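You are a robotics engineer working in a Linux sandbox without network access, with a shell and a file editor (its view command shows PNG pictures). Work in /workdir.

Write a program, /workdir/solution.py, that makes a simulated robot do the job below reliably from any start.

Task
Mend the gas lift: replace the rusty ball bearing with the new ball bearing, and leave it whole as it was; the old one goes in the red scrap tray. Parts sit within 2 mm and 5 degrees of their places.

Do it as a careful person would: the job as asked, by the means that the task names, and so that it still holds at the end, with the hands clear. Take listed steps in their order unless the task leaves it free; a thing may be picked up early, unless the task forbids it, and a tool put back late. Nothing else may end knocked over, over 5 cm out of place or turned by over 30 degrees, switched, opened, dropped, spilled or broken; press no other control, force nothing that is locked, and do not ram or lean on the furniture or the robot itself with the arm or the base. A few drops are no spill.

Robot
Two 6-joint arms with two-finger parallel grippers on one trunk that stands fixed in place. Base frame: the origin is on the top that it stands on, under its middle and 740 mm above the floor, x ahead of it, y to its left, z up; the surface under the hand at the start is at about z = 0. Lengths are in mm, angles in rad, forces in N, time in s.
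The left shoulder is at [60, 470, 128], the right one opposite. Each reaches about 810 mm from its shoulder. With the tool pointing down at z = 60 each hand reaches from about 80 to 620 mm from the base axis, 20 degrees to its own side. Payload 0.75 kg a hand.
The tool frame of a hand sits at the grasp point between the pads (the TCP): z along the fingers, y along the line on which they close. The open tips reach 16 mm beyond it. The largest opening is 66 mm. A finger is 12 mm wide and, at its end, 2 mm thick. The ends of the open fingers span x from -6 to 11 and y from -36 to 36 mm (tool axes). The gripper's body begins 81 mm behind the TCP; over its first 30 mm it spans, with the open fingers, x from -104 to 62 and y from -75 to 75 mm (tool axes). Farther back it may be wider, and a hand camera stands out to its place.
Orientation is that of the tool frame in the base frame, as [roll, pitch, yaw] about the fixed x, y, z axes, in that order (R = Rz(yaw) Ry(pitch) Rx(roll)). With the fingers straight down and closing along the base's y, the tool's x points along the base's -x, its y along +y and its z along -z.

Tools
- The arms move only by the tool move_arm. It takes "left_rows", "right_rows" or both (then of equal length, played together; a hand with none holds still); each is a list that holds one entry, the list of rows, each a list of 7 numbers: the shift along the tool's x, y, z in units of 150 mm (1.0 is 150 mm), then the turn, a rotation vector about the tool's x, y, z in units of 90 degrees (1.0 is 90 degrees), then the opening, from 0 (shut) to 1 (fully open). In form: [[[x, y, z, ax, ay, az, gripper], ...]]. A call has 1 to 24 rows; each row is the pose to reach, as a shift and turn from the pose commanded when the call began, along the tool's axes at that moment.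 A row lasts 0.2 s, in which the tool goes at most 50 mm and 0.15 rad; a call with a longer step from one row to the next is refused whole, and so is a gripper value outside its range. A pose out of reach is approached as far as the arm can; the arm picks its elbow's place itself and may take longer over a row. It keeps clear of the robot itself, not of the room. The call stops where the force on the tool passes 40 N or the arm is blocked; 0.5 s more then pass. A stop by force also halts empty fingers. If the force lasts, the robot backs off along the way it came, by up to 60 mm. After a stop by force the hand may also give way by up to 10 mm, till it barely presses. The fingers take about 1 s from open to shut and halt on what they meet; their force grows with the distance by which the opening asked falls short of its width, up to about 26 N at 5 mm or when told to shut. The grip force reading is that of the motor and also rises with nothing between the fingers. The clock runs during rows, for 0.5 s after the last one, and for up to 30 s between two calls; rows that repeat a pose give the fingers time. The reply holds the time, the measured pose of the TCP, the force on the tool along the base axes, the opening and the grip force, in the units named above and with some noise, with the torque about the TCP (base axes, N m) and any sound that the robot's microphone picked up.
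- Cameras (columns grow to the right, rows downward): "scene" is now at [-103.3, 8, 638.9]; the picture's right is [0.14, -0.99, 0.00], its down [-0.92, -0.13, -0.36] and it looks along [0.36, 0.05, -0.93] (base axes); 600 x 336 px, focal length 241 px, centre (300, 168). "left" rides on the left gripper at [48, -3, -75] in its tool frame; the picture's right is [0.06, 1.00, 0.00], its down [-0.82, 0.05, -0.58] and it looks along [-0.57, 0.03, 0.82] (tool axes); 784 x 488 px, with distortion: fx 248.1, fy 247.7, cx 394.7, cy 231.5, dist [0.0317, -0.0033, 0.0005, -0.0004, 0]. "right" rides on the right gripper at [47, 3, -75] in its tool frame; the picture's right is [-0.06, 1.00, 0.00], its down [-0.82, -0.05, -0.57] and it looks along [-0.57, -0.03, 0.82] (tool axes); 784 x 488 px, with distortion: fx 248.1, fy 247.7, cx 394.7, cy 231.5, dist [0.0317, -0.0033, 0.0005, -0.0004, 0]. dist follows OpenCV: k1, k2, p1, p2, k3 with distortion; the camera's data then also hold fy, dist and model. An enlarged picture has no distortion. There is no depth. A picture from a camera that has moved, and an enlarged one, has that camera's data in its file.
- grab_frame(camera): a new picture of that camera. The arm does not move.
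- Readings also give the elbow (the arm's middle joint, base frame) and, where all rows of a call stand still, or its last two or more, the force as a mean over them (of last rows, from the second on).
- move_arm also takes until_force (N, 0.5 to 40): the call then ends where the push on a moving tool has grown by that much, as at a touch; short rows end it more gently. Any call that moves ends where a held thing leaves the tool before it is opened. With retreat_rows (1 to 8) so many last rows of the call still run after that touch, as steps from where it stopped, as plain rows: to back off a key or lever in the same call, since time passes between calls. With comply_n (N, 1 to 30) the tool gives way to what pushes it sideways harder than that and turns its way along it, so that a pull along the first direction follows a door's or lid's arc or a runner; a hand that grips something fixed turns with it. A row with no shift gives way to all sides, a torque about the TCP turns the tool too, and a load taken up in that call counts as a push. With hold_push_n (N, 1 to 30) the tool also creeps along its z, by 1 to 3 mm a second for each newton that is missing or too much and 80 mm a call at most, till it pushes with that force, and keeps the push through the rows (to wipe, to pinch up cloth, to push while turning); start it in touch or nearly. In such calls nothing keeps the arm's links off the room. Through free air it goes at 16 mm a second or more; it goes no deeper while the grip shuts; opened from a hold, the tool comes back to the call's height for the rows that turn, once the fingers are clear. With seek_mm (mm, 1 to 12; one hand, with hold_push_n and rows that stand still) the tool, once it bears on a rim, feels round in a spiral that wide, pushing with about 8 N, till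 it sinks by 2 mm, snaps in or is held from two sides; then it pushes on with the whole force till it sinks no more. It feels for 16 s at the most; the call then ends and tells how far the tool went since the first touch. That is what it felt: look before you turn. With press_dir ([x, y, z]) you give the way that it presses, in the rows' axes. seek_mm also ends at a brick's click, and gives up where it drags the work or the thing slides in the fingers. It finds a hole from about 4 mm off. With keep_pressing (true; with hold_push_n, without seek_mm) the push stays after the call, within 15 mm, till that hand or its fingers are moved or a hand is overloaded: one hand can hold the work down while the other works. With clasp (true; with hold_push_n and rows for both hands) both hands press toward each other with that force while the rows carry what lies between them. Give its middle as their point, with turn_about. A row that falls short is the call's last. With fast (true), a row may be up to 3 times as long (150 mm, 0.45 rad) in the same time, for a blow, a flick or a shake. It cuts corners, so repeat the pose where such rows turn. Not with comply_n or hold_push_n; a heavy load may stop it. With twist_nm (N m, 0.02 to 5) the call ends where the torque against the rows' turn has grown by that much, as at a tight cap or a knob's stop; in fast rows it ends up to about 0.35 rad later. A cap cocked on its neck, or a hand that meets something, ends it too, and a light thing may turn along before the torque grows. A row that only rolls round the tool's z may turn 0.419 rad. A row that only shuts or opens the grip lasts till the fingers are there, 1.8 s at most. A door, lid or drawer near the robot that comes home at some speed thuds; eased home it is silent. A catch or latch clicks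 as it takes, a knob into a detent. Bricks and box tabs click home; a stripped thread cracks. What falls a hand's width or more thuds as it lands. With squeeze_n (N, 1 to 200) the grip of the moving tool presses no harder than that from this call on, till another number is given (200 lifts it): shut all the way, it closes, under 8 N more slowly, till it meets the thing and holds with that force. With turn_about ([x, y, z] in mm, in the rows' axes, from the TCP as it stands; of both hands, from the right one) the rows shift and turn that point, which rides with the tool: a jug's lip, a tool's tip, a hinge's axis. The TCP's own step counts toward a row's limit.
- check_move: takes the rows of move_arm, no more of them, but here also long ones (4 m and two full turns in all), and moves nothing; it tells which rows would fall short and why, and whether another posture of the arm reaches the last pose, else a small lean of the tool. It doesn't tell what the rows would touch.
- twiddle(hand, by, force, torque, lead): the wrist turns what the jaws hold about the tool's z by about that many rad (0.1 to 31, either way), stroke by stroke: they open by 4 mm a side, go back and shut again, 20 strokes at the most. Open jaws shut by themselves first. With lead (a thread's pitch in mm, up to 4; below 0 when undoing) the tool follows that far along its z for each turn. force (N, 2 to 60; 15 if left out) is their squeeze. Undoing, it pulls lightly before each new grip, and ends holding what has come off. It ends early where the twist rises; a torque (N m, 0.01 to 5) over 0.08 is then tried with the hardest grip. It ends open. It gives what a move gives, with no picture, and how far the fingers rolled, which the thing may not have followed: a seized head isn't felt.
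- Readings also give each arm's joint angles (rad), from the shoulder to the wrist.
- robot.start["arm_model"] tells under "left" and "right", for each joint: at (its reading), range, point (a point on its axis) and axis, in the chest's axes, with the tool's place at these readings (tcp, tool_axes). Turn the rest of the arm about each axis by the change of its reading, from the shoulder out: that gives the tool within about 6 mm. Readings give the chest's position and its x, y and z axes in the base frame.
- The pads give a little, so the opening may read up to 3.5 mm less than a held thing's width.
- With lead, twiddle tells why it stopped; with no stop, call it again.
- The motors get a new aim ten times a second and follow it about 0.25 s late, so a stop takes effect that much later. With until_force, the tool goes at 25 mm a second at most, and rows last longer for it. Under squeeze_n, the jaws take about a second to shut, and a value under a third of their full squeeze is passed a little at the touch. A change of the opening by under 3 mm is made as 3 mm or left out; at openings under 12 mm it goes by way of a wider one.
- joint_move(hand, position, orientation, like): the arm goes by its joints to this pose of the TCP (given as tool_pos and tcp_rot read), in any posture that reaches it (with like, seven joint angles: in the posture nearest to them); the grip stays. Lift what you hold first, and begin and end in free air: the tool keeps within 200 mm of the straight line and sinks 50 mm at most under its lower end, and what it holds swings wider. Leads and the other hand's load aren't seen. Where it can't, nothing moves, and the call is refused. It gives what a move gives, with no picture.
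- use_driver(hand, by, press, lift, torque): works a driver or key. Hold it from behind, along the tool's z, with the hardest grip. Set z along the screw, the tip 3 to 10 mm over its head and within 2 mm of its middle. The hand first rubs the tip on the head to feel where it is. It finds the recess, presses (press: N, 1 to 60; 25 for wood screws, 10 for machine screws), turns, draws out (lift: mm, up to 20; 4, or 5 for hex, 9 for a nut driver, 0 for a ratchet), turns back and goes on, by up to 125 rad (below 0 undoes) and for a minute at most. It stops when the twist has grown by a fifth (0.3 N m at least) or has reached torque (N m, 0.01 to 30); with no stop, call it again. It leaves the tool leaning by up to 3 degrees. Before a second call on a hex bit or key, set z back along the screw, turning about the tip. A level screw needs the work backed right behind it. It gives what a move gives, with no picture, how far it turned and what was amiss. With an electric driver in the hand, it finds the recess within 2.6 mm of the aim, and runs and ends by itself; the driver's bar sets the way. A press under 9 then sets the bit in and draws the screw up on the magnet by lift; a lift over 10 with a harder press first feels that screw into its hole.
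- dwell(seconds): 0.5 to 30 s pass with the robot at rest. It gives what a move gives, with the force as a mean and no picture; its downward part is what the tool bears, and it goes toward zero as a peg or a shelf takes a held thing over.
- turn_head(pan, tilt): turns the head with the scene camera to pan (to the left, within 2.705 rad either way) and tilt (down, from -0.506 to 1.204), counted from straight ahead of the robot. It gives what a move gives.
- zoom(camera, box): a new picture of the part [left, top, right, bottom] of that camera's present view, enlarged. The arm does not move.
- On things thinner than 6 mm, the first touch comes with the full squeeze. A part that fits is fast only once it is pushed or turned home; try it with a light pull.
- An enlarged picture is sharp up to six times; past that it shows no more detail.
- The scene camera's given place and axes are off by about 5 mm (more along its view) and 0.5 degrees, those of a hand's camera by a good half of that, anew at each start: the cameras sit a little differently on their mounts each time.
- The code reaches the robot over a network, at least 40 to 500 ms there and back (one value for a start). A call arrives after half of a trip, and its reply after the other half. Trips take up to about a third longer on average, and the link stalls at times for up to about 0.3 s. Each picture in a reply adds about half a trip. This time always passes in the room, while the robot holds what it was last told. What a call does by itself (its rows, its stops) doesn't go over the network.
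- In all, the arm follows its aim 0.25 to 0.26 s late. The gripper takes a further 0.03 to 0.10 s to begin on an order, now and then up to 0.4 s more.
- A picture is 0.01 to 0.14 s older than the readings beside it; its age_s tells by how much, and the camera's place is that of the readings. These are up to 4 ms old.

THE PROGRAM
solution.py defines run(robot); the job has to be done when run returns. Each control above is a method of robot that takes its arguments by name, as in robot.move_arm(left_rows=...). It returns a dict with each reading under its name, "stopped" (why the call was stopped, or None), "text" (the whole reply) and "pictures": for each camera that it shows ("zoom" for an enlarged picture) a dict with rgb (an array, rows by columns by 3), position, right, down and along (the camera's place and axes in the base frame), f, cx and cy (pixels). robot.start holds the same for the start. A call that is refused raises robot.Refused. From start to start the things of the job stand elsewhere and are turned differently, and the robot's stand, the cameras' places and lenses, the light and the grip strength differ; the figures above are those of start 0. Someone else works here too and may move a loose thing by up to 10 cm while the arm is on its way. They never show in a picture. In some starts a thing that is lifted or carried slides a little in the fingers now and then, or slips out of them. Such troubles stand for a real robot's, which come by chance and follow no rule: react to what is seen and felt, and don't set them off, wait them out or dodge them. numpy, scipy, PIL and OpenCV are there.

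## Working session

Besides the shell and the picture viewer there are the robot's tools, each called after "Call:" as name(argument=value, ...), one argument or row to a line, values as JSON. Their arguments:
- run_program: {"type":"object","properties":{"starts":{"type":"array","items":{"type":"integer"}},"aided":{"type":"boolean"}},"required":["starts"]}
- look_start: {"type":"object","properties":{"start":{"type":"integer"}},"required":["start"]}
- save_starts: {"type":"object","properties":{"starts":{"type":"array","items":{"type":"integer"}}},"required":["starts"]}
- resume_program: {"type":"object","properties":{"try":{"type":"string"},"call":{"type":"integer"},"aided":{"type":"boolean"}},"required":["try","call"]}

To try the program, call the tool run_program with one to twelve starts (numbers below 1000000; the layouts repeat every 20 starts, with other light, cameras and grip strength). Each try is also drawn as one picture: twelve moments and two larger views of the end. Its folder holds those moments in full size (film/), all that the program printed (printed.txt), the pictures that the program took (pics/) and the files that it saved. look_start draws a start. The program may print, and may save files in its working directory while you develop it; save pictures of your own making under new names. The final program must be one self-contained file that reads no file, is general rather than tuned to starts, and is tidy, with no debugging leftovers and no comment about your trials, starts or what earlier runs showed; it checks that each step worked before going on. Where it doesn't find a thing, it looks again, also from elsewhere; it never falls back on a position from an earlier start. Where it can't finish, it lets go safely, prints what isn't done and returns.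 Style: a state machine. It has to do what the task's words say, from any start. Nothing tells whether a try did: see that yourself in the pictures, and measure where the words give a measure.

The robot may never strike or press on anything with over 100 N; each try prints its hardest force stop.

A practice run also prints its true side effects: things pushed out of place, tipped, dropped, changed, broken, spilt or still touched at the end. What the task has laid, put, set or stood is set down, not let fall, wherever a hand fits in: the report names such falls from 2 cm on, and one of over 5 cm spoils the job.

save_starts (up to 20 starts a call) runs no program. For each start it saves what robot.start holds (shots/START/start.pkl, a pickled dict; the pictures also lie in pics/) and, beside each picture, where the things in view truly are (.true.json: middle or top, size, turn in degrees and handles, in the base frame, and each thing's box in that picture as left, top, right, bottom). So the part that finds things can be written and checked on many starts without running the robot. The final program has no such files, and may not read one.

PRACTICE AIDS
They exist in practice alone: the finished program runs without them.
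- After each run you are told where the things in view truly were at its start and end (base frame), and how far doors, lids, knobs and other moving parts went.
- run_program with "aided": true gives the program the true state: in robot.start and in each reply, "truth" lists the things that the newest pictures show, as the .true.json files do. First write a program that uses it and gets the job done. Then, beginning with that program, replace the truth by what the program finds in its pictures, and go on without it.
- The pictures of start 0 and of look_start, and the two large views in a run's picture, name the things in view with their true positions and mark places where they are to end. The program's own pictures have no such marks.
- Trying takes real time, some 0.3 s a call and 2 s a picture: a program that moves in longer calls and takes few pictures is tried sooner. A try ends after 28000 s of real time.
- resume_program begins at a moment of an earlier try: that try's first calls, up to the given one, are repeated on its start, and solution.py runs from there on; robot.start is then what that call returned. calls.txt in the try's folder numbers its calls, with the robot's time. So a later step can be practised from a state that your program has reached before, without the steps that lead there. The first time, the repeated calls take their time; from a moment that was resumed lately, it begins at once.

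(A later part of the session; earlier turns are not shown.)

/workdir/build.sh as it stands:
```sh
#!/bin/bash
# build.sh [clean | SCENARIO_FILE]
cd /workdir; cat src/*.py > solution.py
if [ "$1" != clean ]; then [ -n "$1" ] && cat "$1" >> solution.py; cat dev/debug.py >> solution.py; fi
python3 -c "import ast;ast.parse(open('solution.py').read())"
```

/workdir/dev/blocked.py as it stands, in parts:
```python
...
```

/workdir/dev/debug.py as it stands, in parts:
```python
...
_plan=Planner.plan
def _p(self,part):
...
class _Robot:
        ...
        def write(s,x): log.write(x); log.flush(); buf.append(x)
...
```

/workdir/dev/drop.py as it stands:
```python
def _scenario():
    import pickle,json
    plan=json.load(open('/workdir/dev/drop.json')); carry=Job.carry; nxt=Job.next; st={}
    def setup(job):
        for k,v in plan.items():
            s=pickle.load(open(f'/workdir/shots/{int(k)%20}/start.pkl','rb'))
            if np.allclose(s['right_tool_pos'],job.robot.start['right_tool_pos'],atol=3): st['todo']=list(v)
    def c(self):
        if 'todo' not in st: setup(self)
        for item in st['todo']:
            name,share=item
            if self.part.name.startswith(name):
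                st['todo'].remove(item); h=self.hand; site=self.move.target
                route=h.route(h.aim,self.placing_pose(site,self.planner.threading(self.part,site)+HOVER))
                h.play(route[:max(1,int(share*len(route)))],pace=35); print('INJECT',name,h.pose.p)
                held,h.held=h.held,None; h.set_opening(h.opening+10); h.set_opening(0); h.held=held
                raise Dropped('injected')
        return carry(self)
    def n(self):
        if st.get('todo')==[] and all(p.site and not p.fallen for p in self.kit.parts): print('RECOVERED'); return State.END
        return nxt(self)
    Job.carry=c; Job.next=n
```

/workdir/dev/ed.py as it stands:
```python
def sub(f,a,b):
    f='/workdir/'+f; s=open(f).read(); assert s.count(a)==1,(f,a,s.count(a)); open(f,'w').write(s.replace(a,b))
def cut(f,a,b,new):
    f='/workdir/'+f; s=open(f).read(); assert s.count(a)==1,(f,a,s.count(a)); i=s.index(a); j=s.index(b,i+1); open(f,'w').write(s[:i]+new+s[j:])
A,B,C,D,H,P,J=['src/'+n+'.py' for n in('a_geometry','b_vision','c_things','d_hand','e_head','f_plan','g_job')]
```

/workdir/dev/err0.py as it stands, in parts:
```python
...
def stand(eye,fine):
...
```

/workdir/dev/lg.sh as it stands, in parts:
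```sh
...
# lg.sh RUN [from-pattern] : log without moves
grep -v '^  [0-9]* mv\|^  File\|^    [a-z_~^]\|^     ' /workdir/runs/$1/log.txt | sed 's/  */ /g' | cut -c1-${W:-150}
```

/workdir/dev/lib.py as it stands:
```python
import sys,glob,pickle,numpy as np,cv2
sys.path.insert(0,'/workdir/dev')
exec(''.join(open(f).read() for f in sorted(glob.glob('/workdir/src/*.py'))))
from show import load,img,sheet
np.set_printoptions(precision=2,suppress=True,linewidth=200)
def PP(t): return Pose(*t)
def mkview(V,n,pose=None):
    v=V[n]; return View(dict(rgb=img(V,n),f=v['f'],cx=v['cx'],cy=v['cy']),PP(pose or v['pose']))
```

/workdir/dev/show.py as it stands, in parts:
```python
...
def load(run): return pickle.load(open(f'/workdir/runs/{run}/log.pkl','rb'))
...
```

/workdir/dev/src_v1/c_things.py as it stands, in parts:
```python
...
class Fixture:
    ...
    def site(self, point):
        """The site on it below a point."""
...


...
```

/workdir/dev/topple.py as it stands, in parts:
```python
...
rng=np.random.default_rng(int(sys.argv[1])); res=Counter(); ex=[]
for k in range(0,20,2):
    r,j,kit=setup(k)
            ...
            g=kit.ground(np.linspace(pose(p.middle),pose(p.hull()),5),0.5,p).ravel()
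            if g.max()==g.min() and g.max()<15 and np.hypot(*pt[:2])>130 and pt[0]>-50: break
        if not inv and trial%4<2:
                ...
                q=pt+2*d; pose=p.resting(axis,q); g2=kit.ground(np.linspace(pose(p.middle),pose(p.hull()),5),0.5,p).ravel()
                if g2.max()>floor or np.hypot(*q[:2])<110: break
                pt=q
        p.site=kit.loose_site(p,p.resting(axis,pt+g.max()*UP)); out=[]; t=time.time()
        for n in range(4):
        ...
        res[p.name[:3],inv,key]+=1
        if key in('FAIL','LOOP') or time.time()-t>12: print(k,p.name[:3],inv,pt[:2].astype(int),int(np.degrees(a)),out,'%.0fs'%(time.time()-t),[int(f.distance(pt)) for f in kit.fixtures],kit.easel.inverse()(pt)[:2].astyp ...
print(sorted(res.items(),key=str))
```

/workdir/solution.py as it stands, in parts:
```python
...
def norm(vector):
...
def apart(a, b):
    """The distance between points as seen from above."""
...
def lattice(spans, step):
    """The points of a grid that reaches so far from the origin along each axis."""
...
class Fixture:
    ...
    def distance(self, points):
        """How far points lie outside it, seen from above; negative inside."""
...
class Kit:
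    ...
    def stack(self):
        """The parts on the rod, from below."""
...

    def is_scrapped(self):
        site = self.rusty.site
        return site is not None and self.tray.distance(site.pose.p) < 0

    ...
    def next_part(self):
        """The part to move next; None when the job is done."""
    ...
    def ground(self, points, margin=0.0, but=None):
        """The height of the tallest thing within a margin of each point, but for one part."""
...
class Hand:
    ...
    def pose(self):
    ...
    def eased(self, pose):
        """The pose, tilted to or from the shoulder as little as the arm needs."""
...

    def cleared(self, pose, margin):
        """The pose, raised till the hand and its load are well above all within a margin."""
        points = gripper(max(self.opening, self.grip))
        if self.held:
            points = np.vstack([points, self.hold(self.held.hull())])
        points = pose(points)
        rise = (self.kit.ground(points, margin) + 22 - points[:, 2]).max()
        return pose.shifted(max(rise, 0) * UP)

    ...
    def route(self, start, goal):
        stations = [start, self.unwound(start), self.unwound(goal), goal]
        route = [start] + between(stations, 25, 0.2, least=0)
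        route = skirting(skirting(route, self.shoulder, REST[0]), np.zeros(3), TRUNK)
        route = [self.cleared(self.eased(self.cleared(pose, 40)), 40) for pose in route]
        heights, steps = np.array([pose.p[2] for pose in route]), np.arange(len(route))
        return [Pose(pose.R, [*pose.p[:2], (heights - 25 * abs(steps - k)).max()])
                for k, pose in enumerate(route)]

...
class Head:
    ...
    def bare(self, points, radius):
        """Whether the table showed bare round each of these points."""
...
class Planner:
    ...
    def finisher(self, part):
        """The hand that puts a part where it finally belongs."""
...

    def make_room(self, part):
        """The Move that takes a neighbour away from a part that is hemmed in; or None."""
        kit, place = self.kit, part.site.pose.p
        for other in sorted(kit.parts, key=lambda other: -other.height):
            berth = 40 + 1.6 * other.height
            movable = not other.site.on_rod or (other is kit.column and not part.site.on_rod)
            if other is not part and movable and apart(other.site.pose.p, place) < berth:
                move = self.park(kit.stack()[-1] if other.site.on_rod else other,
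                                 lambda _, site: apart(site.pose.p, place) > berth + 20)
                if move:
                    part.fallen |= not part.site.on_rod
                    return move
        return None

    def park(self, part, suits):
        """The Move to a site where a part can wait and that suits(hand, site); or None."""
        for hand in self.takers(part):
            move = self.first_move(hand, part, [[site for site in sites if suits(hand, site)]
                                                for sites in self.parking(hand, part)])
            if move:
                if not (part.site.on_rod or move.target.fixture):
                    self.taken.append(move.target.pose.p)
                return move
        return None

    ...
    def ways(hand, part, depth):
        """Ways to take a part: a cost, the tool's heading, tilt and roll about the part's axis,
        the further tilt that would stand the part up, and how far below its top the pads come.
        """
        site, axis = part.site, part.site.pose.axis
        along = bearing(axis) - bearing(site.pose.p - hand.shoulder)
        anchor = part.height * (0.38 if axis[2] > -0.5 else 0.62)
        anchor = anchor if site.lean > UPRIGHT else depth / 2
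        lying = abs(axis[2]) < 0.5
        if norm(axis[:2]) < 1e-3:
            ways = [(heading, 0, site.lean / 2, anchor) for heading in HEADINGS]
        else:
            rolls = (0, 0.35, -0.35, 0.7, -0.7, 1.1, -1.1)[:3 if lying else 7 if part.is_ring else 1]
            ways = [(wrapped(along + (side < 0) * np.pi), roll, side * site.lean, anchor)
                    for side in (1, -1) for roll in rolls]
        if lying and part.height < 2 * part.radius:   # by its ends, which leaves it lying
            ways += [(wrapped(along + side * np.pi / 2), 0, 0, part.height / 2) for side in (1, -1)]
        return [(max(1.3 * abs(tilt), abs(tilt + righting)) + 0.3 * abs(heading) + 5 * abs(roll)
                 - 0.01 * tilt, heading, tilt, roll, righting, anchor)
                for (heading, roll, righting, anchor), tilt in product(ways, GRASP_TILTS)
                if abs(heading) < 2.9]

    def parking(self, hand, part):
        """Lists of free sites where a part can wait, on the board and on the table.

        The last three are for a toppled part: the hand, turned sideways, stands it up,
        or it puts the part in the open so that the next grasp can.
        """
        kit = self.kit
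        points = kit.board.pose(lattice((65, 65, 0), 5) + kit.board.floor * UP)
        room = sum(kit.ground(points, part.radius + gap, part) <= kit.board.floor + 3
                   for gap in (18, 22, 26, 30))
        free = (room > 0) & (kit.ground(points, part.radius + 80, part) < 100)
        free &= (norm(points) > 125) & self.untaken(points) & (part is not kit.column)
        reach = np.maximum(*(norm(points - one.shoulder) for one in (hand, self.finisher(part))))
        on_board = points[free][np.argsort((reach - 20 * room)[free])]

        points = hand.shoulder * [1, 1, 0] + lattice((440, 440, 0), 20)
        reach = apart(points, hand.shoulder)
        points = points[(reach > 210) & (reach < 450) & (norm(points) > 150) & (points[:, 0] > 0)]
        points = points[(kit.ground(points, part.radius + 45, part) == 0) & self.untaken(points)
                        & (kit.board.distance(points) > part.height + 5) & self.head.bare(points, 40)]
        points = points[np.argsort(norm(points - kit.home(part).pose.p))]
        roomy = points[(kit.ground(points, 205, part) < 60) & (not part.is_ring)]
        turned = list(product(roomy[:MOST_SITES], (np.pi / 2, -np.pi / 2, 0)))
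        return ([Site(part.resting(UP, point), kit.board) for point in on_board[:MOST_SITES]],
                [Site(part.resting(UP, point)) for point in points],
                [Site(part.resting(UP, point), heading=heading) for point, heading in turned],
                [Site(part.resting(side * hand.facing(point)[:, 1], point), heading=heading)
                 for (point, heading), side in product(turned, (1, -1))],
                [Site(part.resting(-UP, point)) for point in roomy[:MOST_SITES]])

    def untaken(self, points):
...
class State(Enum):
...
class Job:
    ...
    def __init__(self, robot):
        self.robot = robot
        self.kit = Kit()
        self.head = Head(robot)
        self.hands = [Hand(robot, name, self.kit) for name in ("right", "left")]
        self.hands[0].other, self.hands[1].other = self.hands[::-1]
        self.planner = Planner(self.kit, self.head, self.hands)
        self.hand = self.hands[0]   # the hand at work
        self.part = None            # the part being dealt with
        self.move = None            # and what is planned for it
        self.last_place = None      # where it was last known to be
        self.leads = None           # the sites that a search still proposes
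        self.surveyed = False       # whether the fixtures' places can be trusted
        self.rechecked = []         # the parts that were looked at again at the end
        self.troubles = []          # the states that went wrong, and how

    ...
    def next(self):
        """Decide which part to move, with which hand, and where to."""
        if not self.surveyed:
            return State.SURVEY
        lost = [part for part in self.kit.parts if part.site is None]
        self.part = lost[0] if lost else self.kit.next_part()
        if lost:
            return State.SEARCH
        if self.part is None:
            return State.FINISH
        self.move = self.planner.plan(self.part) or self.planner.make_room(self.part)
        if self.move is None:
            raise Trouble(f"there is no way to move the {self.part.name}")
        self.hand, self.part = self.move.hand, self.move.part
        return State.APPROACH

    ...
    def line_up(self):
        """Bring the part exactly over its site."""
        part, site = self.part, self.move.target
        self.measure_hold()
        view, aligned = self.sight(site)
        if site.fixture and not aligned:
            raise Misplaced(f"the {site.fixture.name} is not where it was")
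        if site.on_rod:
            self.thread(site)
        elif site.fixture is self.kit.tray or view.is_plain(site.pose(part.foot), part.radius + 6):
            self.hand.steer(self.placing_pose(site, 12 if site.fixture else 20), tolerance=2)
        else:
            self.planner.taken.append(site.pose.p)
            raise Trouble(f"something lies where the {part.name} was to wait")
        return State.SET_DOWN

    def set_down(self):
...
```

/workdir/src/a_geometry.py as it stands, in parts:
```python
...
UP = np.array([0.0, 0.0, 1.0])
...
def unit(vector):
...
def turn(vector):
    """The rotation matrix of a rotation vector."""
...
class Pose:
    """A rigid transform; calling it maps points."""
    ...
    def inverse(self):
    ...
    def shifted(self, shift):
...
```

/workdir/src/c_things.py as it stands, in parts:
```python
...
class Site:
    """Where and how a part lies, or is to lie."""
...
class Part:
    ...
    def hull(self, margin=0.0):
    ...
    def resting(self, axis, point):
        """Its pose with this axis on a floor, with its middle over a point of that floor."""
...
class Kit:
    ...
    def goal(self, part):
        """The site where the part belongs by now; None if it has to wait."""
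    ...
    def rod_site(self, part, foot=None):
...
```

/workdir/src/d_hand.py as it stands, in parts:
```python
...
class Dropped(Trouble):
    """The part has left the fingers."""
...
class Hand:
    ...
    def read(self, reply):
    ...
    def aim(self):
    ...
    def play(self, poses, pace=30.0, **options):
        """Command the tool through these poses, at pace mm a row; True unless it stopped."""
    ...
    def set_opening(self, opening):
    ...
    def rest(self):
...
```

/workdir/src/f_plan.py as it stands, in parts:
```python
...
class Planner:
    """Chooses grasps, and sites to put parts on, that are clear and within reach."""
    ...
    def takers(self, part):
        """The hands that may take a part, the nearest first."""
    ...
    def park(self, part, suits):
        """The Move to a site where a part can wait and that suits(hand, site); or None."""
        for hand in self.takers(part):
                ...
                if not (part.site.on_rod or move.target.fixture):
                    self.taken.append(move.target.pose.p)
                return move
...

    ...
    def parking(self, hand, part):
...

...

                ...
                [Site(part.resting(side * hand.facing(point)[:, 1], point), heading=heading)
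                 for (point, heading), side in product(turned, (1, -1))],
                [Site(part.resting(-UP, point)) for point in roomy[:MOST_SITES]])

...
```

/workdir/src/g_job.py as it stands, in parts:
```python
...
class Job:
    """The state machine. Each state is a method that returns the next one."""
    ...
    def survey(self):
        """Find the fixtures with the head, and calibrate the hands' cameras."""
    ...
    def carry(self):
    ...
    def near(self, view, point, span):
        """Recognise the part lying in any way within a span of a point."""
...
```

```bash
cd /workdir && cat > /tmp/e5.py <<'E'
import sys; sys.path.insert(0,'/workdir/dev')
from ed import *
sub(D,'''    def cleared(self, pose, margin):
        """The pose, raised till the hand and its load are well above all within a margin."""
''','''    def cleared(self, pose, margin, floor=0.0):
        """The pose, raised till hand and load are well above a floor and all within a margin."""
''')
sub(D,'''        rise = (self.kit.ground(points, margin) + 22 - points[:, 2]).max()
''','''        rise = (np.maximum(self.kit.ground(points, margin), floor) + 22 - points[:, 2]).max()
''')
sub(D,'''        route = [self.cleared(self.eased(self.cleared(pose, 40)), 40) for pose in route]
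''','''        loose = self.kit.column.height * (self.held is not self.kit.column)   # it may be anywhere
        route = [self.cleared(self.eased(self.cleared(pose, 40, loose)), 40) for pose in route]
''')
sub(J,'''        self.rechecked = []  ''','''        self.doubtful = []          # the parts that someone may have moved
        self.rechecked = []  ''')
sub(J,'''        self.part = lost[0] if lost else self.kit.next_part()
        if lost:
            return State.SEARCH
''','''        if lost:
            self.part = lost[0]
            return State.SEARCH
        if self.doubtful:
            self.part = self.doubtful.pop()
            return State.INSPECT
        self.part = self.kit.next_part()
''')
sub(J,'''            self.planner.taken.append(site.pose.p)
''','''            self.planner.taken.append(site.pose.p)
            self.doubtful = [other for other in self.kit.parts if other.site and not other.site.on_rod
                             and apart(other.site.pose.p, site.pose.p) < 140]
''')
sub(P,'''        points = hand.shoulder * [1, 1, 0] + lattice((440, 440, 0), 20)
        reach = apart(points, hand.shoulder)
        points = points[(reach > 210) & (reach < 450) & (norm(points) > 150) & (points[:, 0] > 0)]
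''','''        most = 440 if hand is self.finisher(part) else 580
        points = hand.shoulder * [1, 1, 0] + lattice((most, most, 0), 20)
        reach = apart(points, hand.shoulder)
        points = points[(reach > 210) & (reach < most + 10)]
        points = points[(norm(points) > 150) & (points[:, 0] > 0)]
''')
E
python3 /tmp/e5.py; ./build.sh clean; awk 'length>100{print FNR": "$0}' solution.py; cd dev; export OMP_NUM_THREADS=1 OPENBLAS_NUM_THREADS=1; (python3 blocked.py 0 > /tmp/r0.txt &  python3 mock.py > /tmp/r1.txt; wait); cat /tmp/r0.txt /tmp/r1.txt | cut -c1-200
```

```text
1274:             rolls = (0, 0.35, -0.35, 0.7, -0.7, 1.1, -1.1)[:3 if lying else 7 if part.is_ring else 1]
1305:                         & (kit.board.distance(points) > part.height + 5) & self.head.bare(points, 40)]
1545:             self.doubtful = [other for other in self.kit.parts if other.site and not other.site.on_rod
8 rusty rus:r-0>[ 400 -410] col:r5>[ 240 -590] rus:r-0>[ 260 -390] rus:r20>[ 300 -350] rusty bearing FAIL
8 bright bri:r-0>bo rus:r-0>[ 400 -410] col:r5>[ 240 -590] rus:r-0>[ 260 -390] rus:r20>[ 300 -350] rusty bearing FAIL
0 ret:r-0>bo bra:r-0>bo col:r-0>[ 179 -149] bri:r5>bo rus:r15>bo rus:l-0>sc new:r20>st bri:r5>st col:r-0>st bra:r5>st ret:r-0>st 28 1.0s
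1 ret:r-0>bo bra:r5>bo col:r-0>[ 320 -270] bri:r-0>bo rus:r10>bo rus:l-0>sc new:r20>st bri:r-0>st col:r-0>st bra:r5>st ret:r-0>st 26 0.9s
2 ret:r-0>bo bra:r-0>bo col:r-0>[ 200 -309] bri:r-0>bo rus:r-0>bo rus:l-0>sc new:r5>st bri:r-0>st col:r-0>st bra:r-0>st ret:r-0>st 22 0.8s
3 ret:r-0>bo bra:r-0>bo col:r-0>[ 260 -249] bri:r-0>bo rus:r-0>bo rus:l-0>sc new:r-0>st bri:r-0>st col:r-0>st bra:r-0>st ret:r-0>st 22 0.9s
4 ret:r-0>bo bra:r-0>bo col:r-0>[ 119 -250] bri:r-0>bo rus:r-0>bo rus:l-0>sc new:r-0>st bri:r-0>st col:r-0>st bra:r-0>st ret:r-0>st 22 1.3s
5 ret:r-0>bo bra:r-0>bo col:r-0>[  19 -210] bri:r-0>bo rus:r-0>bo rus:l-0>sc new:r-0>st bri:r-0>st col:r-0>st bra:r-0>st ret:r-0>st 22 1.1s
6 ret:r-0>bo bra:r-0>bo col:r-0>[ 299 -330] bri:r-0>bo rus:r-0>bo rus:l-0>sc new:r-0>st bri:r-0>st col:r-0>st bra:r-0>st ret:r-0>st 22 1.7s
7 ret:r-0>bo bra:r-0>bo col:r-0>[ 219 -330] bri:r-0>bo rus:r-0>bo rus:l-0>sc new:r-0>st bri:r-0>st col:r-0>st bra:r-0>st ret:r-0>st 22 2.1s
8 ret:r-0>bo bra:r-0>bo col:r-0>[ 280 -370] bri:r-0>bo rus:r-0>bo rus:l-0>sc new:r-0>st bri:r-0>st col:r-0>st bra:r-0>st ret:r-0>st 22 2.0s
9 ret:r-0>bo bra:r5>bo col:r-0>[ 300 -269] bri:r5>bo rus:r10>bo rus:l-0>sc new:r20>st bri:r5>st col:r-0>st bra:r5>st ret:r-0>st 27 1.8s
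10 ret:r-0>bo bra:r-0>bo col:r-0>[ 240 -310] bri:r-0>bo rus:r5/-59>bo rus:l-0>sc new:l-0>bo new:r-10/-120>st bri:r-0>st col:r-5>st bra:r-0>st ret:r-0>st 48 2.4s
11 ret:r-0>bo bra:r-0>bo col:r-0>[ 260 -369] bri:r-0>bo rus:r-0>bo rus:l-0>sc new:r-0>st bri:r-0>st col:r-0>st bra:r-0>st ret:r-0>st 22 1.6s
12 ret:r-0>bo bra:r-0>bo col:r-0>[  20 -250] bri:r-0>bo rus:r-0>bo rus:l-0>sc new:r-0>st bri:r-0>st col:r-0>st bra:r-0>st ret:r-0>st 22 0.8s
13 ret:r-0>bo bra:r-0>bo col:r-0>[ 300 -330] bri:r-0>bo rus:r5>bo rus:l-0>sc new:r10>st bri:r-0>st col:r-0>st bra:r-0>st ret:r-0>st 23 1.3s
14 ret:r-0>bo bra:r-0>bo col:r-0>[  59 -210] bri:r-0>bo rus:r-0>bo rus:l-0>sc new:r-0>st bri:r-0>st col:r-0>st bra:r-0>st ret:r-0>st 22 1.2s
15 ret:r-0>bo bra:r-0>bo col:r-0>[ 360 -270] bri:r-0>bo rus:r5>bo rus:l-0>sc new:l-0>bo new:r-10/-120>st bri:r-0>st col:r-0>st bra:r-0>st ret:r-0>st 44 2.2s
16 ret:r-0>bo bra:r-0>bo col:r-0>[  19 -250] bri:r-0>bo rus:r-0>bo rus:l-0>sc new:r-0>st bri:r-0>st col:r-0>st bra:r-0>st ret:r-0>st 22 2.4s
17 ret:r-0>bo bra:r-0>bo col:r-0>[ 280 -469] bri:r-0>bo rus:r-0>bo rus:l-0>sc new:r-0>st bri:r-0>st col:r-0>st bra:r-0>st ret:r-0>st 22 0.8s
18 ret:r-0>bo bra:r-0>bo col:r-0>[ 279 -409] bri:r-0>bo rus:r-0>bo rus:l-0>sc new:r-0>st bri:r-0>st col:r-0>st bra:r-0>st ret:r-0>st 22 0.8s
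19 ret:r-0>bo bra:r-0>bo col:r-0>[  80 -250] bri:r-0>bo rus:r-0>bo rus:l-0>sc new:r-0>st bri:r-0>st col:r-0>st bra:r-0>st ret:r-0>st 22 0.7s
```

```bash
cd /workdir && cat > /tmp/e6.py <<'E'
import sys; sys.path.insert(0,'/workdir/dev')
from ed import *
cut(P,'''    def make_room''','''    def park(''','''    def make_room(self, part):
        """For a part that cannot be moved: a Move that clears its side or the board; or None."""
        kit, source = self.kit, part.site
        for other in sorted(kit.parts, key=lambda other: -other.height):
            site, berth = other.site, 40 + 1.6 * other.height
            movable = not site.on_rod or (other is kit.column and not source.on_rod)
            hinders = apart(site.pose.p, source.pose.p) < berth or site.fixture is kit.board
            if other is not part and movable and hinders:
                move = self.park(kit.stack()[-1] if site.on_rod else other, lambda _, free: (
                    not free.fixture and apart(free.pose.p, source.pose.p) > berth + 20))
                if move:
                    part.fallen |= not source.on_rod
                    return move
        return None

''')
sub(P,'''            rolls = (0, 0.35, -0.35, 0.7, -0.7, 1.1, -1.1)[:3 if lying else 7 if part.is_ring else 1]
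''','''            most = 3 if part.is_ring else int(lying)
''')
sub(P,'''for side in (1, -1) for roll in rolls]''','''for side in (1, -1) for roll in 0.35 * np.arange(-most, most + 1)]''')
sub(P,'''        points = points[(kit.ground(points, part.radius + 45, part) == 0) & self.untaken(points)
                        & (kit.board.distance(points) > part.height + 5) & self.head.bare(points, 40)]
''','''        points = points[(kit.ground(points, part.radius + 45, part) == 0) & self.untaken(points)]
        points = points[(kit.board.distance(points) > part.height + 5) & self.head.bare(points, 40)]
''')
sub(J,'''            self.doubtful = [other for other in self.kit.parts if other.site and not other.site.on_rod
                             and apart(other.site.pose.p, site.pose.p) < 140]
''','''            self.doubtful = self.kit.loose_near(site.pose.p, 140)
''')
sub(C,'''    def is_scrapped(self):''','''    def loose_near(self, point, distance):
        """The parts that lie off the rod within a distance of a point."""
        return [part for part in self.parts
                if part.site and not part.site.on_rod and apart(part.site.pose.p, point) < distance]

    def is_scrapped(self):''')
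E
python3 /tmp/e6.py; ./build.sh clean; awk 'length>100{print FNR": "$0}' solution.py; cd dev; export OMP_NUM_THREADS=1 OPENBLAS_NUM_THREADS=1; (python3 blocked.py 0 > /tmp/r0.txt &  timeout 500 python3 topple.py 5 > /tmp/r1.txt; wait); cat /tmp/r0.txt /tmp/r1.txt | cut -c1-260
```

```text
8 rusty rus:r-0>[ 400 -410] col:r5>[ 240 -590] rus:r-0>[ 260 -390] rus:r20>[ 300 -350] ret:r-0>[ 280 -450] rus:r15/15>bo rus:l5>sc new:r-0>st bri:r-0>st col:r-0/15>st bra:r-0>st ret:r-0>st
8 bright bri:r-0>bo rus:r-0>[ 400 -410] col:r5>[ 240 -590] rus:r-0>[ 260 -390] rus:r20>[ 300 -350] ret:r-0>[ 280 -450] rus:r15/15>bo rus:l5>sc new:r-0>st bri:r-0>st col:r-0/15>st bra:r-0>st ret:r-0>st
0 col False [  56 -303] 97 ['FAIL'] 0s [77, 292, 511] [-229 -375]
0 ret False [-245   19] 228 ['FAIL'] 1s [226, 307, 380] [-520  -43]
2 ret False [-220 -415] 285 ['FAIL'] 0s [310, 475, 672] [-556 -413]
4 ret False [ 606 -300] 122 ['FAIL'] 1s [257, 331, 511] [ 235 -264]
4 col False [  49 -735] 313 ['FAIL'] 0s [419, 608, 840] [-321 -700]
4 ret False [ 180 -740] 7 ['FAIL'] 0s [377, 605, 837] [-190 -705]
6 col False [ 168 -930] 340 ['FAIL'] 0s [525, 771, 1032] [-253 -864]
8 ret False [ 373 -296] 131 ['FAIL'] 1s [138, 231, 453] [ 102 -264]
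8 ret True [ -34 -281] 251 ['r-40/0>[ 295 -598]', 'r-0/-0>[ 356 -598]', 'r-0/0>[ 397 -578]', 'r-0/0>[ 499 -519]', 'LOOP'] 6s [109, 179, 387] [-305 -255]
10 col False [ 186 -830] 14 ['FAIL'] 0s [523, 815, 1037] [ -72 -912]
10 ret False [-259  -93] 254 ['FAIL'] 0s [300, 363, 475] [-568 -208]
10 col False [ 395 -239] 110 ['r-35/-105>[ 270 -561]', 'r-0/92>[ 270 -561]', 'r-0/92>[ 270 -561]', 'r-0/92>[ 270 -561]', 'LOOP'] 7s [179, 257, 477] [  95 -308]
12 ret False [ 375 -308] 148 ['FAIL'] 1s [118, 198, 438] [  60 -265]
12 col False [-227 -383] 321 ['FAIL'] 0s [333, 422, 552] [-537 -378]
12 ret False [-218  -97] 235 ['r-30/-71>[ 235 -597]', 'r5/0>[ 316 -578]', 'r-0/-0>[ 377 -578]', 'r-0/0>[ 439 -518]', 'LOOP'] 8s [351, 329, 333] [-546  -92]
12 col False [ 489 -734] 14 ['FAIL'] 0s [440, 637, 874] [ 200 -683]
12 ret True [ 315 -368] 339 ['r-40/-44>[ 274 -637]', 'r-10/89>[ 335 -637]', 'r-10/89>[ 437 -578]', 'r-0/0>[ 499 -518]', 'LOOP'] 8s [50, 240, 471] [   3 -328]
14 col False [ 278 -698] 339 ['FAIL'] 0s [381, 604, 846] [ -36 -704]
14 ret False [ -56 -612] 334 ['FAIL'] 0s [393, 560, 776] [-371 -620]
16 col False [-321  -67] 247 ['FAIL'] 0s [430, 432, 473] [-651  -79]
18 ret False [-261 -427] 261 ['FAIL'] 0s [328, 446, 677] [-596 -338]
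18 ret False [-152 -635] 322 ['FAIL'] 1s [332, 545, 817] [-493 -549]
[(('col', False, 'FAIL'), 8), (('col', False, 'LOOP'), 1), (('col', False, 1), 40), (('col', False, 2), 11), (('ret', False, 'FAIL'), 10), (('ret', False, 'LOOP'), 1), (('ret', False, 1), 18), (('ret', False, 2), 21), (('ret', True, 'LOOP'), 2), (('ret', True,
```

```bash
cd /workdir && cat > /tmp/e7.py <<'E'
import sys; sys.path.insert(0,'/workdir/dev')
from ed import *
sub(P,'''for (point, heading), side in product(turned, (1, -1))],''','''for side, (point, heading) in product((1, -1), turned)],''')
sub(P,'''self.taken.append(move.target.pose.p)''','''self.taken.append(move.target.pose(part.middle))''')
sub('dev/topple.py','''and pt[0]>-50: break''','''and pt[0]>-50 and pose(p.hull())[:,1].min()>j.hands[0].wall and apart(pt,j.hands[0].shoulder)>150: break''')
sub('dev/topple.py','''or np.hypot(*q[:2])<110: break''','''or np.hypot(*q[:2])<110 or q[0]<-120 or pose(p.hull())[:,1].min()<j.hands[0].wall or apart(q,j.hands[0].shoulder)<130: break''')
sub('dev/topple.py','''out=[]; t=time.time()''','''out=[]; t=time.time(); j.planner.taken=[]; p.fallen=True''')
sub('dev/topple.py','''range(0,20,2)''','''range(int(sys.argv[2]),20,2)''')
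sub('dev/topple.py','''if key in('FAIL','LOOP') or time.time()-t>12: print(k,p.name[:3],inv,pt[:2].astype(int),int(np.degrees(a)),out,'%.0fs'%(time.time()-t),[int(f.distance(pt)) for f in kit.fixtures],kit.easel.inverse()(pt)[:2].astype(int))''','''if key in('FAIL','LOOP'): print(k,p.name[:3],'inv'*inv,pt[:2].astype(int),int(np.degrees(a)),*out,'st',int(kit.stand.distance(pt)),'ea',kit.easel.inverse()(pt)[:2].astype(int),'w',int(pt[1]-j.hands[0].wall))''')
E
python3 /tmp/e7.py; ./build.sh clean; cd dev; export OMP_NUM_THREADS=1 OPENBLAS_NUM_THREADS=1; (timeout 560 python3 -u topple.py 5 0 > /tmp/r0.txt &  timeout 560 python3 -u topple.py 6 1 > /tmp/r1.txt; wait); cat /tmp/r0.txt /tmp/r1.txt | cut -c1-330
```

```text
0 col  [  56 -303] 97 FAIL st 77 ea [-229 -375] w 318
0 ret  [  84 -236] 161 FAIL st 16 ea [-198 -309] w 385
4 ret  [ 413 -300] 150 FAIL st 73 ea [  42 -265] w 429
8 ret  [ 213 -193] 2 FAIL st 13 ea [ -59 -164] w 532
10 col  [ 414 -573] 14 FAIL st 393 ea [ 137 -640] w 36
12 ret  [ 306 -710] 34 FAIL st 347 ea [  15 -670] w 15
12 col  [ 386 -329] 165 FAIL st 122 ea [  72 -285] w 396
14 ret  [ 254 -203] 300 FAIL st -32 ea [ -63 -209] w 450
14 col  [ 481 -273] 175 FAIL st 194 ea [ 164 -278] w 380
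18 col  [ 246 -685] 4 FAIL st 316 ea [ -96 -612] w 28
18 col  [ 160 -665] 327 FAIL st 289 ea [-181 -589] w 48
[(('col', False, 'FAIL'), 6), (('col', False, 1), 36), (('col', False, 2), 18), (('ret', False, 'FAIL'), 5), (('ret', False, 1), 14), (('ret', False, 2), 31), (('ret', True, 2), 10)]
9 ret  [ 158 -239] 145 FAIL st 13 ea [-226 -313] w 374
11 col  [ 282 -639] 349 FAIL st 343 ea [ -14 -629] w 34
11 col  [ 706 -428] 82 FAIL st 443 ea [ 397 -397] w 245
15 ret  [ 222 -287] 129 FAIL st -28 ea [-136 -357] w 334
15 col  [ 366 -586] 346 FAIL st 285 ea [  23 -648] w 35
17 ret  [ 321 -264] 127 FAIL st -16 ea [ -61 -173] w 501
19 ret  [ 583 -277] 115 FAIL st 284 ea [ 203 -263] w 388
[(('col', False, 'FAIL'), 3), (('col', False, 1), 47), (('col', False, 2), 10), (('ret', False, 'FAIL'), 4), (('ret', False, 1), 22), (('ret', False, 2), 24), (('ret', True, 2), 9), (('ret', True, 3), 1)]
```

Call:
save_starts(
  starts=[40],
)

```text
shots/40: start.pkl, pics/000_scene.true.json, pics/000_right.true.json, pics/000_left.true.json
```

```bash
cd /workdir && sed -n 58,82p dev/debug.py | cut -c1-200; grep -n "^== " runs/033_start40/log.txt | tail -22 | head -8; cat > dev/res40.py <<'E'

def _scenario():
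    import pickle
    init=Job.__init__; survey=Job.survey
    def i(self,robot):
        now=robot.start; robot.start=pickle.load(open('/workdir/shots/40/start.pkl','rb')); init(self,robot)
        for h in self.hands: h.read(now); h.command=h.reading; h.guessed=True; h.resting=False
    def s(self):
        first=self.kit.easel is None
        if first:
            self.kit.stand.pose=Pose(p=[18,-154,0]); self.kit.board.pose=Pose(p=[148,84,0]); self.kit.tray.pose=Pose(p=[128,281,0]); self.kit.easel=Pose(p=[270,35,0])
            self.rest(); self.kit.easel=None
        out=survey(self); k=self.kit
        if first:
            k.new.site=k.rod_site(k.new); k.rusty.site=k.goal(k.rusty); k.cap.site=Site(k.cap.resting(UP,np.array([150,14,12])),k.board)
            k.brass.site=None; k.brass.fallen=True; self.last_place=k.stand.pose.p
        return out
    Job.__init__=i; Job.survey=s
E
./build.sh dev/res40.py
```

```text
_ls=Hand.learn_sag
def _l(self,turned):
    lag=np.linalg.lstsq(self.jacobian(),self.reading.way_to(self.command),rcond=1e-6)[0]
    _F.append((self.name,self.guessed,self.held and self.held.name,_ctx.get('state'),self.angles.copy(),turned,lag,self.sag.copy(),self.jacobian())); _ls(self,turned)
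Hand.learn_sag=_l
class _Robot:
    def __init__(s,r): s.r=r; s.start=r.start; s.Refused=r.Refused; s.n=0
    def __getattr__(s,k):
        def call(**kw):
            _ctx['cam']=kw.get('camera'); s.n+=1
            if _tm.time()-_ctx['t0']>_ctx.get('limit',2200): raise TimeoutError('dev limit')
            rep=getattr(s.r,k)(**kw)
            if 'truth' in rep and rep['pictures']: _ctx['truth']=rep['truth']
            if k=='check_move' and 'short' in rep['text']: print('  %d mv check'%s.n,rep['text'][:110])
            if k=='joint_move': print('  %d mv joint'%s.n,np.array(kw['position']),rep[kw['hand']+'_tool_pos'],rep['stopped'] or '')
            if k=='move_arm':
                n='left' if 'left_rows' in kw else 'right'; rows=kw[n+'_rows'][0]; snd=[l for l in rep['text'].split('\n') if 'sound' in l.lower() or 'heard' in l.lower()]
                print('  %d mv'%s.n,n[0],len(rows),np.array(rows[-1][:3])*150,{a:b for a,b in kw.items() if 'rows' not in a} or '','->',rep[n+'_tool_pos'],'F',rep[n+'_force'],'o',rep[n+'_opening'],(re
            return rep
        return call
def _wrap(name):
    f=getattr(Job,name)
    def g(self):
        _ctx['job']=self; _ctx['state']=name
        print('==',name,self.part.name.split()[0] if self.part else '-', 'call',self.robot.n)
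543:== next column call 369
545:== approach brass call 371
549:== grasp brass call 374
562:== lift brass call 383
569:== carry brass call 387
571:== line_up brass call 388
577:== recover brass call 392
581:== next brass call 395
```

Call:
resume_program(
  try="033_start40",
  call=395,
)

```text
start 40: the program ran to its end; ended at 398 s after 0 calls; force stops 0; side effects: none; picture: runs/035_start40/film.png
truly, at the start (base frame, mm): gas lift stand middle [18.0, -154.0, 79.0], turned -79.0 degrees; new ball bearing middle [98.0, 134.0, 27.0], turned -90.0 degrees; lift column middle [18.0, -154.0, 88.0], turned -79.0 degrees; brass end washer middle [18.0, -154.0, 143.0], turned -79.0 degrees; retaining cap middle [18.0, -154.0, 156.0], turned -79.0 degrees; scrap tray top [128.0, 281.0, 4.0], turned -87.0 degrees; red scrap tray middle [128.0, 281.0, 18.0], turned -87.0 degrees
truly, at the end (base frame, mm): gas lift stand middle [18.0, -153.0, 79.0], turned -79.0 degrees; lift column middle [18.0, -153.0, 88.0], turned -81.0 degrees; brass end washer middle [-11.0, -123.0, 25.0], turned -131.0 degrees; retaining cap middle [148.0, 17.0, 21.0], turned -98.0 degrees; rusty ball bearing middle [126.0, 280.0, 9.0], turned -92.0 degrees; scrap tray top [128.0, 281.0, 4.0], turned -87.0 degrees; bearing board middle [149.0, 84.0, 14.0], turned -90.0 degrees; red scrap tray middle [128.0, 281.0, 18.0], turned -87.0 degrees; gas lift leaflet middle [363.0, 35.0, 133.0], turned -88.0 degrees
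Traceback (most recent call last):
RecursionError: maximum recursion depth exceeded real 0 s
```

```bash
cd /workdir && head -14 runs/035_start40/log.txt | cut -c1-160; grep -n "^_i\b\|^def _i\|^_s\b\|def _scen\|^def _[a-z]*(" solution.py | head -20
```

```text
== survey - call 0
Traceback (most recent call last):
  File "solution.py", line 2018, in run
    try: _run(_Robot(robot))
         ~~~~^^^^^^^^^^^^^^^
  File "solution.py", line 1898, in run
    Job(robot).run()
    ~~~~~~~~~~~~~~^^
  File "solution.py", line 1424, in run
    state = getattr(self, state.name.lower())()
  File "solution.py", line 1999, in g
    out=f(self)
  File "solution.py", line 1910, in s
    self.rest(); self.kit.easel=None
1900:def _scenario():
1922:def _pp(P): return (P.R,P.p) if P is not None else None
1924:def _vi(self,picture,pose=None,white=0.0):
1933:def _log(views,shape,pose,out,share,name,reach,**k):
1939:def _name(shape): return getattr(getattr(shape,'__self__',None),'name',shape.__name__)
1940:def _quiet(f,*a):
1952:def _r(self,view,poses,shifts,spread,rod=0.0):
1958:def _p(self,part):
1966:def _g(self,site):
1970:def _s(self,goal,point=np.zeros(3),**k):
1975:def _l(self,turned):
1994:def _wrap(name):
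```

```bash
cd /workdir && sed -n '15,40p' runs/035_start40/log.txt | grep -v "\^\|~~" | cut -c1-170; sed -n 1957,1965p solution.py | cut -c1-250
```

```text
  File "solution.py", line 1660, in rest
    hand.rest()
  File "solution.py", line 964, in rest
    self.travel(self.over(self.shoulder + REST))
  File "solution.py", line 969, in travel
    self.other.rest()
  File "solution.py", line 964, in rest
    self.travel(self.over(self.shoulder + REST))
  File "solution.py", line 969, in travel
    self.other.rest()
  File "solution.py", line 964, in rest
    self.travel(self.over(self.shoulder + REST))
  File "solution.py", line 969, in travel
    self.other.rest()
  File "solution.py", line 964, in rest
    self.travel(self.over(self.shoulder + REST))
  File "solution.py", line 969, in travel
_plan=Planner.plan
def _p(self,part):
    t=_tm.process_time(); r=_plan(self,part)
    if r:
        h,T,s=r.hand,r.tool,r.target
        print('   PLAN',h.name,'tilt %.0f'%np.degrees(tilt_of(T)),'heading %.0f'%np.degrees(wrapped(bearing(np.cross(T.R[:,1],UP))-bearing(T.p-h.shoulder))),'from',part.site.pose.p,'lean %.0f'%np.degrees(part.site.lean),'to',s.pose.p,'lean %.0f'%np.d
    return r
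Planner.plan=_p
_gap=Job.gap
```

```bash
cd /workdir && sed -i "s/h.resting=False/h.resting=h.name=='left'/" dev/res40.py && python3 - <<'E'
s=open('/workdir/dev/debug.py').read()
s=s.replace("_plan=Planner.plan\ndef _p(self,part):\n    t=_tm.process_time(); r=_plan(self,part)","_plan=Planner.first_move\ndef _p(self,hand,part,lists):\n    t=_tm.process_time(); r=_plan(self,hand,part,lists)").replace("Planner.plan=_p","Planner.first_move=_p")
open('/workdir/dev/debug.py','w').write(s)
E
./build.sh dev/res40.py
```

```text
(no output)
```

Call:
resume_program(
  try="033_start40",
  call=395,
)

```text
start 40: the program ran to its end; ended at 595 s after 323 calls; force stops 0; side effects: none; picture: runs/036_start40/film.png
truly, at the start (base frame, mm): gas lift stand middle [18.0, -154.0, 79.0], turned -79.0 degrees; new ball bearing middle [98.0, 134.0, 27.0], turned -90.0 degrees; lift column middle [18.0, -154.0, 88.0], turned -79.0 degrees; brass end washer middle [18.0, -154.0, 143.0], turned -79.0 degrees; retaining cap middle [18.0, -154.0, 156.0], turned -79.0 degrees; scrap tray top [128.0, 281.0, 4.0], turned -87.0 degrees; red scrap tray middle [128.0, 281.0, 18.0], turned -87.0 degrees
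truly, at the end (base frame, mm): gas lift stand middle [18.0, -153.0, 79.0], turned -79.0 degrees; bright race washer middle [18.0, -153.0, 134.0], turned -81.0 degrees; lift column middle [199.0, -220.0, 53.0], turned -119.0 degrees; brass end washer middle [-11.0, -123.0, 25.0], turned -131.0 degrees; retaining cap middle [291.0, 462.0, 9.0], turned -23.0 degrees; rusty ball bearing middle [126.0, 280.0, 9.0], turned -92.0 degrees; scrap tray top [128.0, 281.0, 4.0], turned -87.0 degrees; red scrap tray middle [128.0, 281.0, 18.0], turned -87.0 degrees
Trouble in NEXT: there is no way to move the brass washer
Trouble in NEXT: there is no way to move the brass washer
Trouble in NEXT: there is no way to move the brass washer
Not done: not in place on the gas lift: column, brass washer, retaining cap. real 267 s
```

```bash
cd /workdir && grep "PLAN\|mv check\|P:brass" runs/036_start40/log.txt | sed 's/  */ /g; s/^ [0-9]* mv//' | cut -c1-150 | uniq -c | head -14; grep -c "mv check" runs/036_start40/log.txt
```

```text
      1  fit#8 P:brass [11] share 0.00 moved [-0.15 3.14 -5.82] [-0. 0. 0.] at [ 15.92 -159.81 148.68] lean 0 n 17 col [0.01 0.05]
      1  fit#9 P:brass [12] share 0.96 moved [-1.76 2.82 9.4 ] [-0. -0. 0.] at [ -13.01 -131.8 21.4 ] lean 0 n 31 col [ 0.18 -0.62]
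      1  fit#11 P:brass [14] share 0.91 moved [-0.12 0.3 12.71] [-16.81 -18.66 0. ] at [ -13.12 -131.5 24.71] lean 25 n 31 col [ 0.2 -0.71]
      1  fit#13 P:brass [16] share 0.91 moved [-0.72 0.67 13.16] [-17.03 -18.21 0. ] at [ -13.06 -131.54 25.16] lean 25 n 31 col [ 0.21 -0.68]
      1  check right hand would fall short: row 1, 2, 3 (row 1: the arm would meet the robot's body; short by 77.0 mm and 1.0
      1  check right hand would fall short: row 1, 2, 3 (row 1: the arm would meet the robot's body; short by 78.0 mm and 1.0
      1  check right hand would fall short: row 1, 2, 3 (row 1: the arm would meet the robot's body; short by 37.0 mm and 0.2
      1  check right hand would fall short: row 1, 2, 3 (row 1: the arm would meet the robot's body; short by 39.0 mm and 0.2
      1  check right hand would fall short: row 1, 2, 3 (row 1: the arm would meet the robot's body; short by 72.0 mm and 0.7
      1  check right hand would fall short: row 1, 2, 3 (row 1: the arm would meet the robot's body; short by 83.0 mm and 1.3
      1  check right hand would fall short: row 1, 2, 3 (row 1: the arm would meet the robot's body; short by 74.0 mm and 0.8
      2  check right hand would fall short: row 1, 2, 3 (row 1: the arm would meet the robot's body; short by 39.0 mm and 0.2
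      1  check right hand would fall short: row 1, 2, 3 (row 1: the arm would meet the robot's body; short by 40.0 mm and 0.2
      1  check right hand would fall short: row 1, 2, 3 (row 1: the arm would meet the robot's body; short by 42.0 mm and 0.2
200
```

```bash
cd /workdir && cat > /tmp/e8.py <<'E'
import sys; sys.path.insert(0,'/workdir/dev')
from ed import *
cut(P,'''    def make_room''','''    def park(''','''    def make_room(self, part):
        """For a part that cannot be moved: a Move that clears its side or the board; or None."""
        kit, source = self.kit, part.site
        via_board = self.takers(part)[0] is not self.finisher(part)
        for other in sorted(kit.parts, key=lambda other: -other.height):
            site, berth = other.site, 40 + 1.6 * other.height
            movable = not site.on_rod or (other is kit.column and not source.on_rod)
            hinders = (apart(site.pose.p, source.pose.p) < berth
                       or (via_board and site.fixture is kit.board))
            if other is not part and movable and hinders:
                move = self.park(kit.stack()[-1] if site.on_rod else other, lambda _, free: (
                    not free.fixture and apart(free.pose.p, source.pose.p) > berth + 20))
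                if move:
                    part.fallen |= not source.on_rod
                    return move
        return None

''')
E
python3 /tmp/e8.py; cat > dev/near.py <<'E'

def _scenario():
    import pickle,json
    plan=json.load(open('/workdir/dev/near.json')); carry=Job.carry; nxt=Job.next; st={}
    def setup(job):
        for k,v in plan.items():
            s=pickle.load(open(f'/workdir/shots/{int(k)%20}/start.pkl','rb'))
            if np.allclose(s['right_tool_pos'],job.robot.start['right_tool_pos'],atol=3): st['todo']=list(v)
    def c(self):
        if 'todo' not in st: setup(self)
        for item in st['todo']:
            name,d,a=item
            if self.part.name.startswith(name) and self.hand.pose.p[2]>140:
                st['todo'].remove(item); h=self.hand; S=self.kit.stand.pose.p
                o=unit((self.kit.column.site.pose.p-S)*[1,1,0]) if not self.kit.column.site.on_rod else unit((S-h.shoulder)*[1,1,0])
                o=turn(np.radians(a)*UP)@o; h.play([h.aim.shifted(d*o)]); h.play([h.aim.shifted((100-h.pose.p[2])*UP*self.part.is_ring*(not self.kit.column.site.on_rod))]); print('INJECT',name,h.pose.p)
                held,h.held=h.held,None; h.set_opening(h.opening+10); h.set_opening(0); h.held=held
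                raise Dropped('injected')
        return carry(self)
    def n(self):
        if st.get('todo')==[] and all(p.site and not p.fallen for p in self.kit.parts): print('RECOVERED'); return State.END
        return nxt(self)
    Job.carry=c; Job.next=n
E
echo '{"2":[["bri",38,0]],"4":[["bri",36,30],["rus",36,-30]],"11":[["bra",42,60],["bri",40,-20]],"13":[["rus",36,10]],"6":[["bra",42,-90],["bri",36,0]],"9":[["bra",42,170],["rus",38,20]]}' > dev/near.json; ./build.sh dev/near.py
```

```text
(no output)
```

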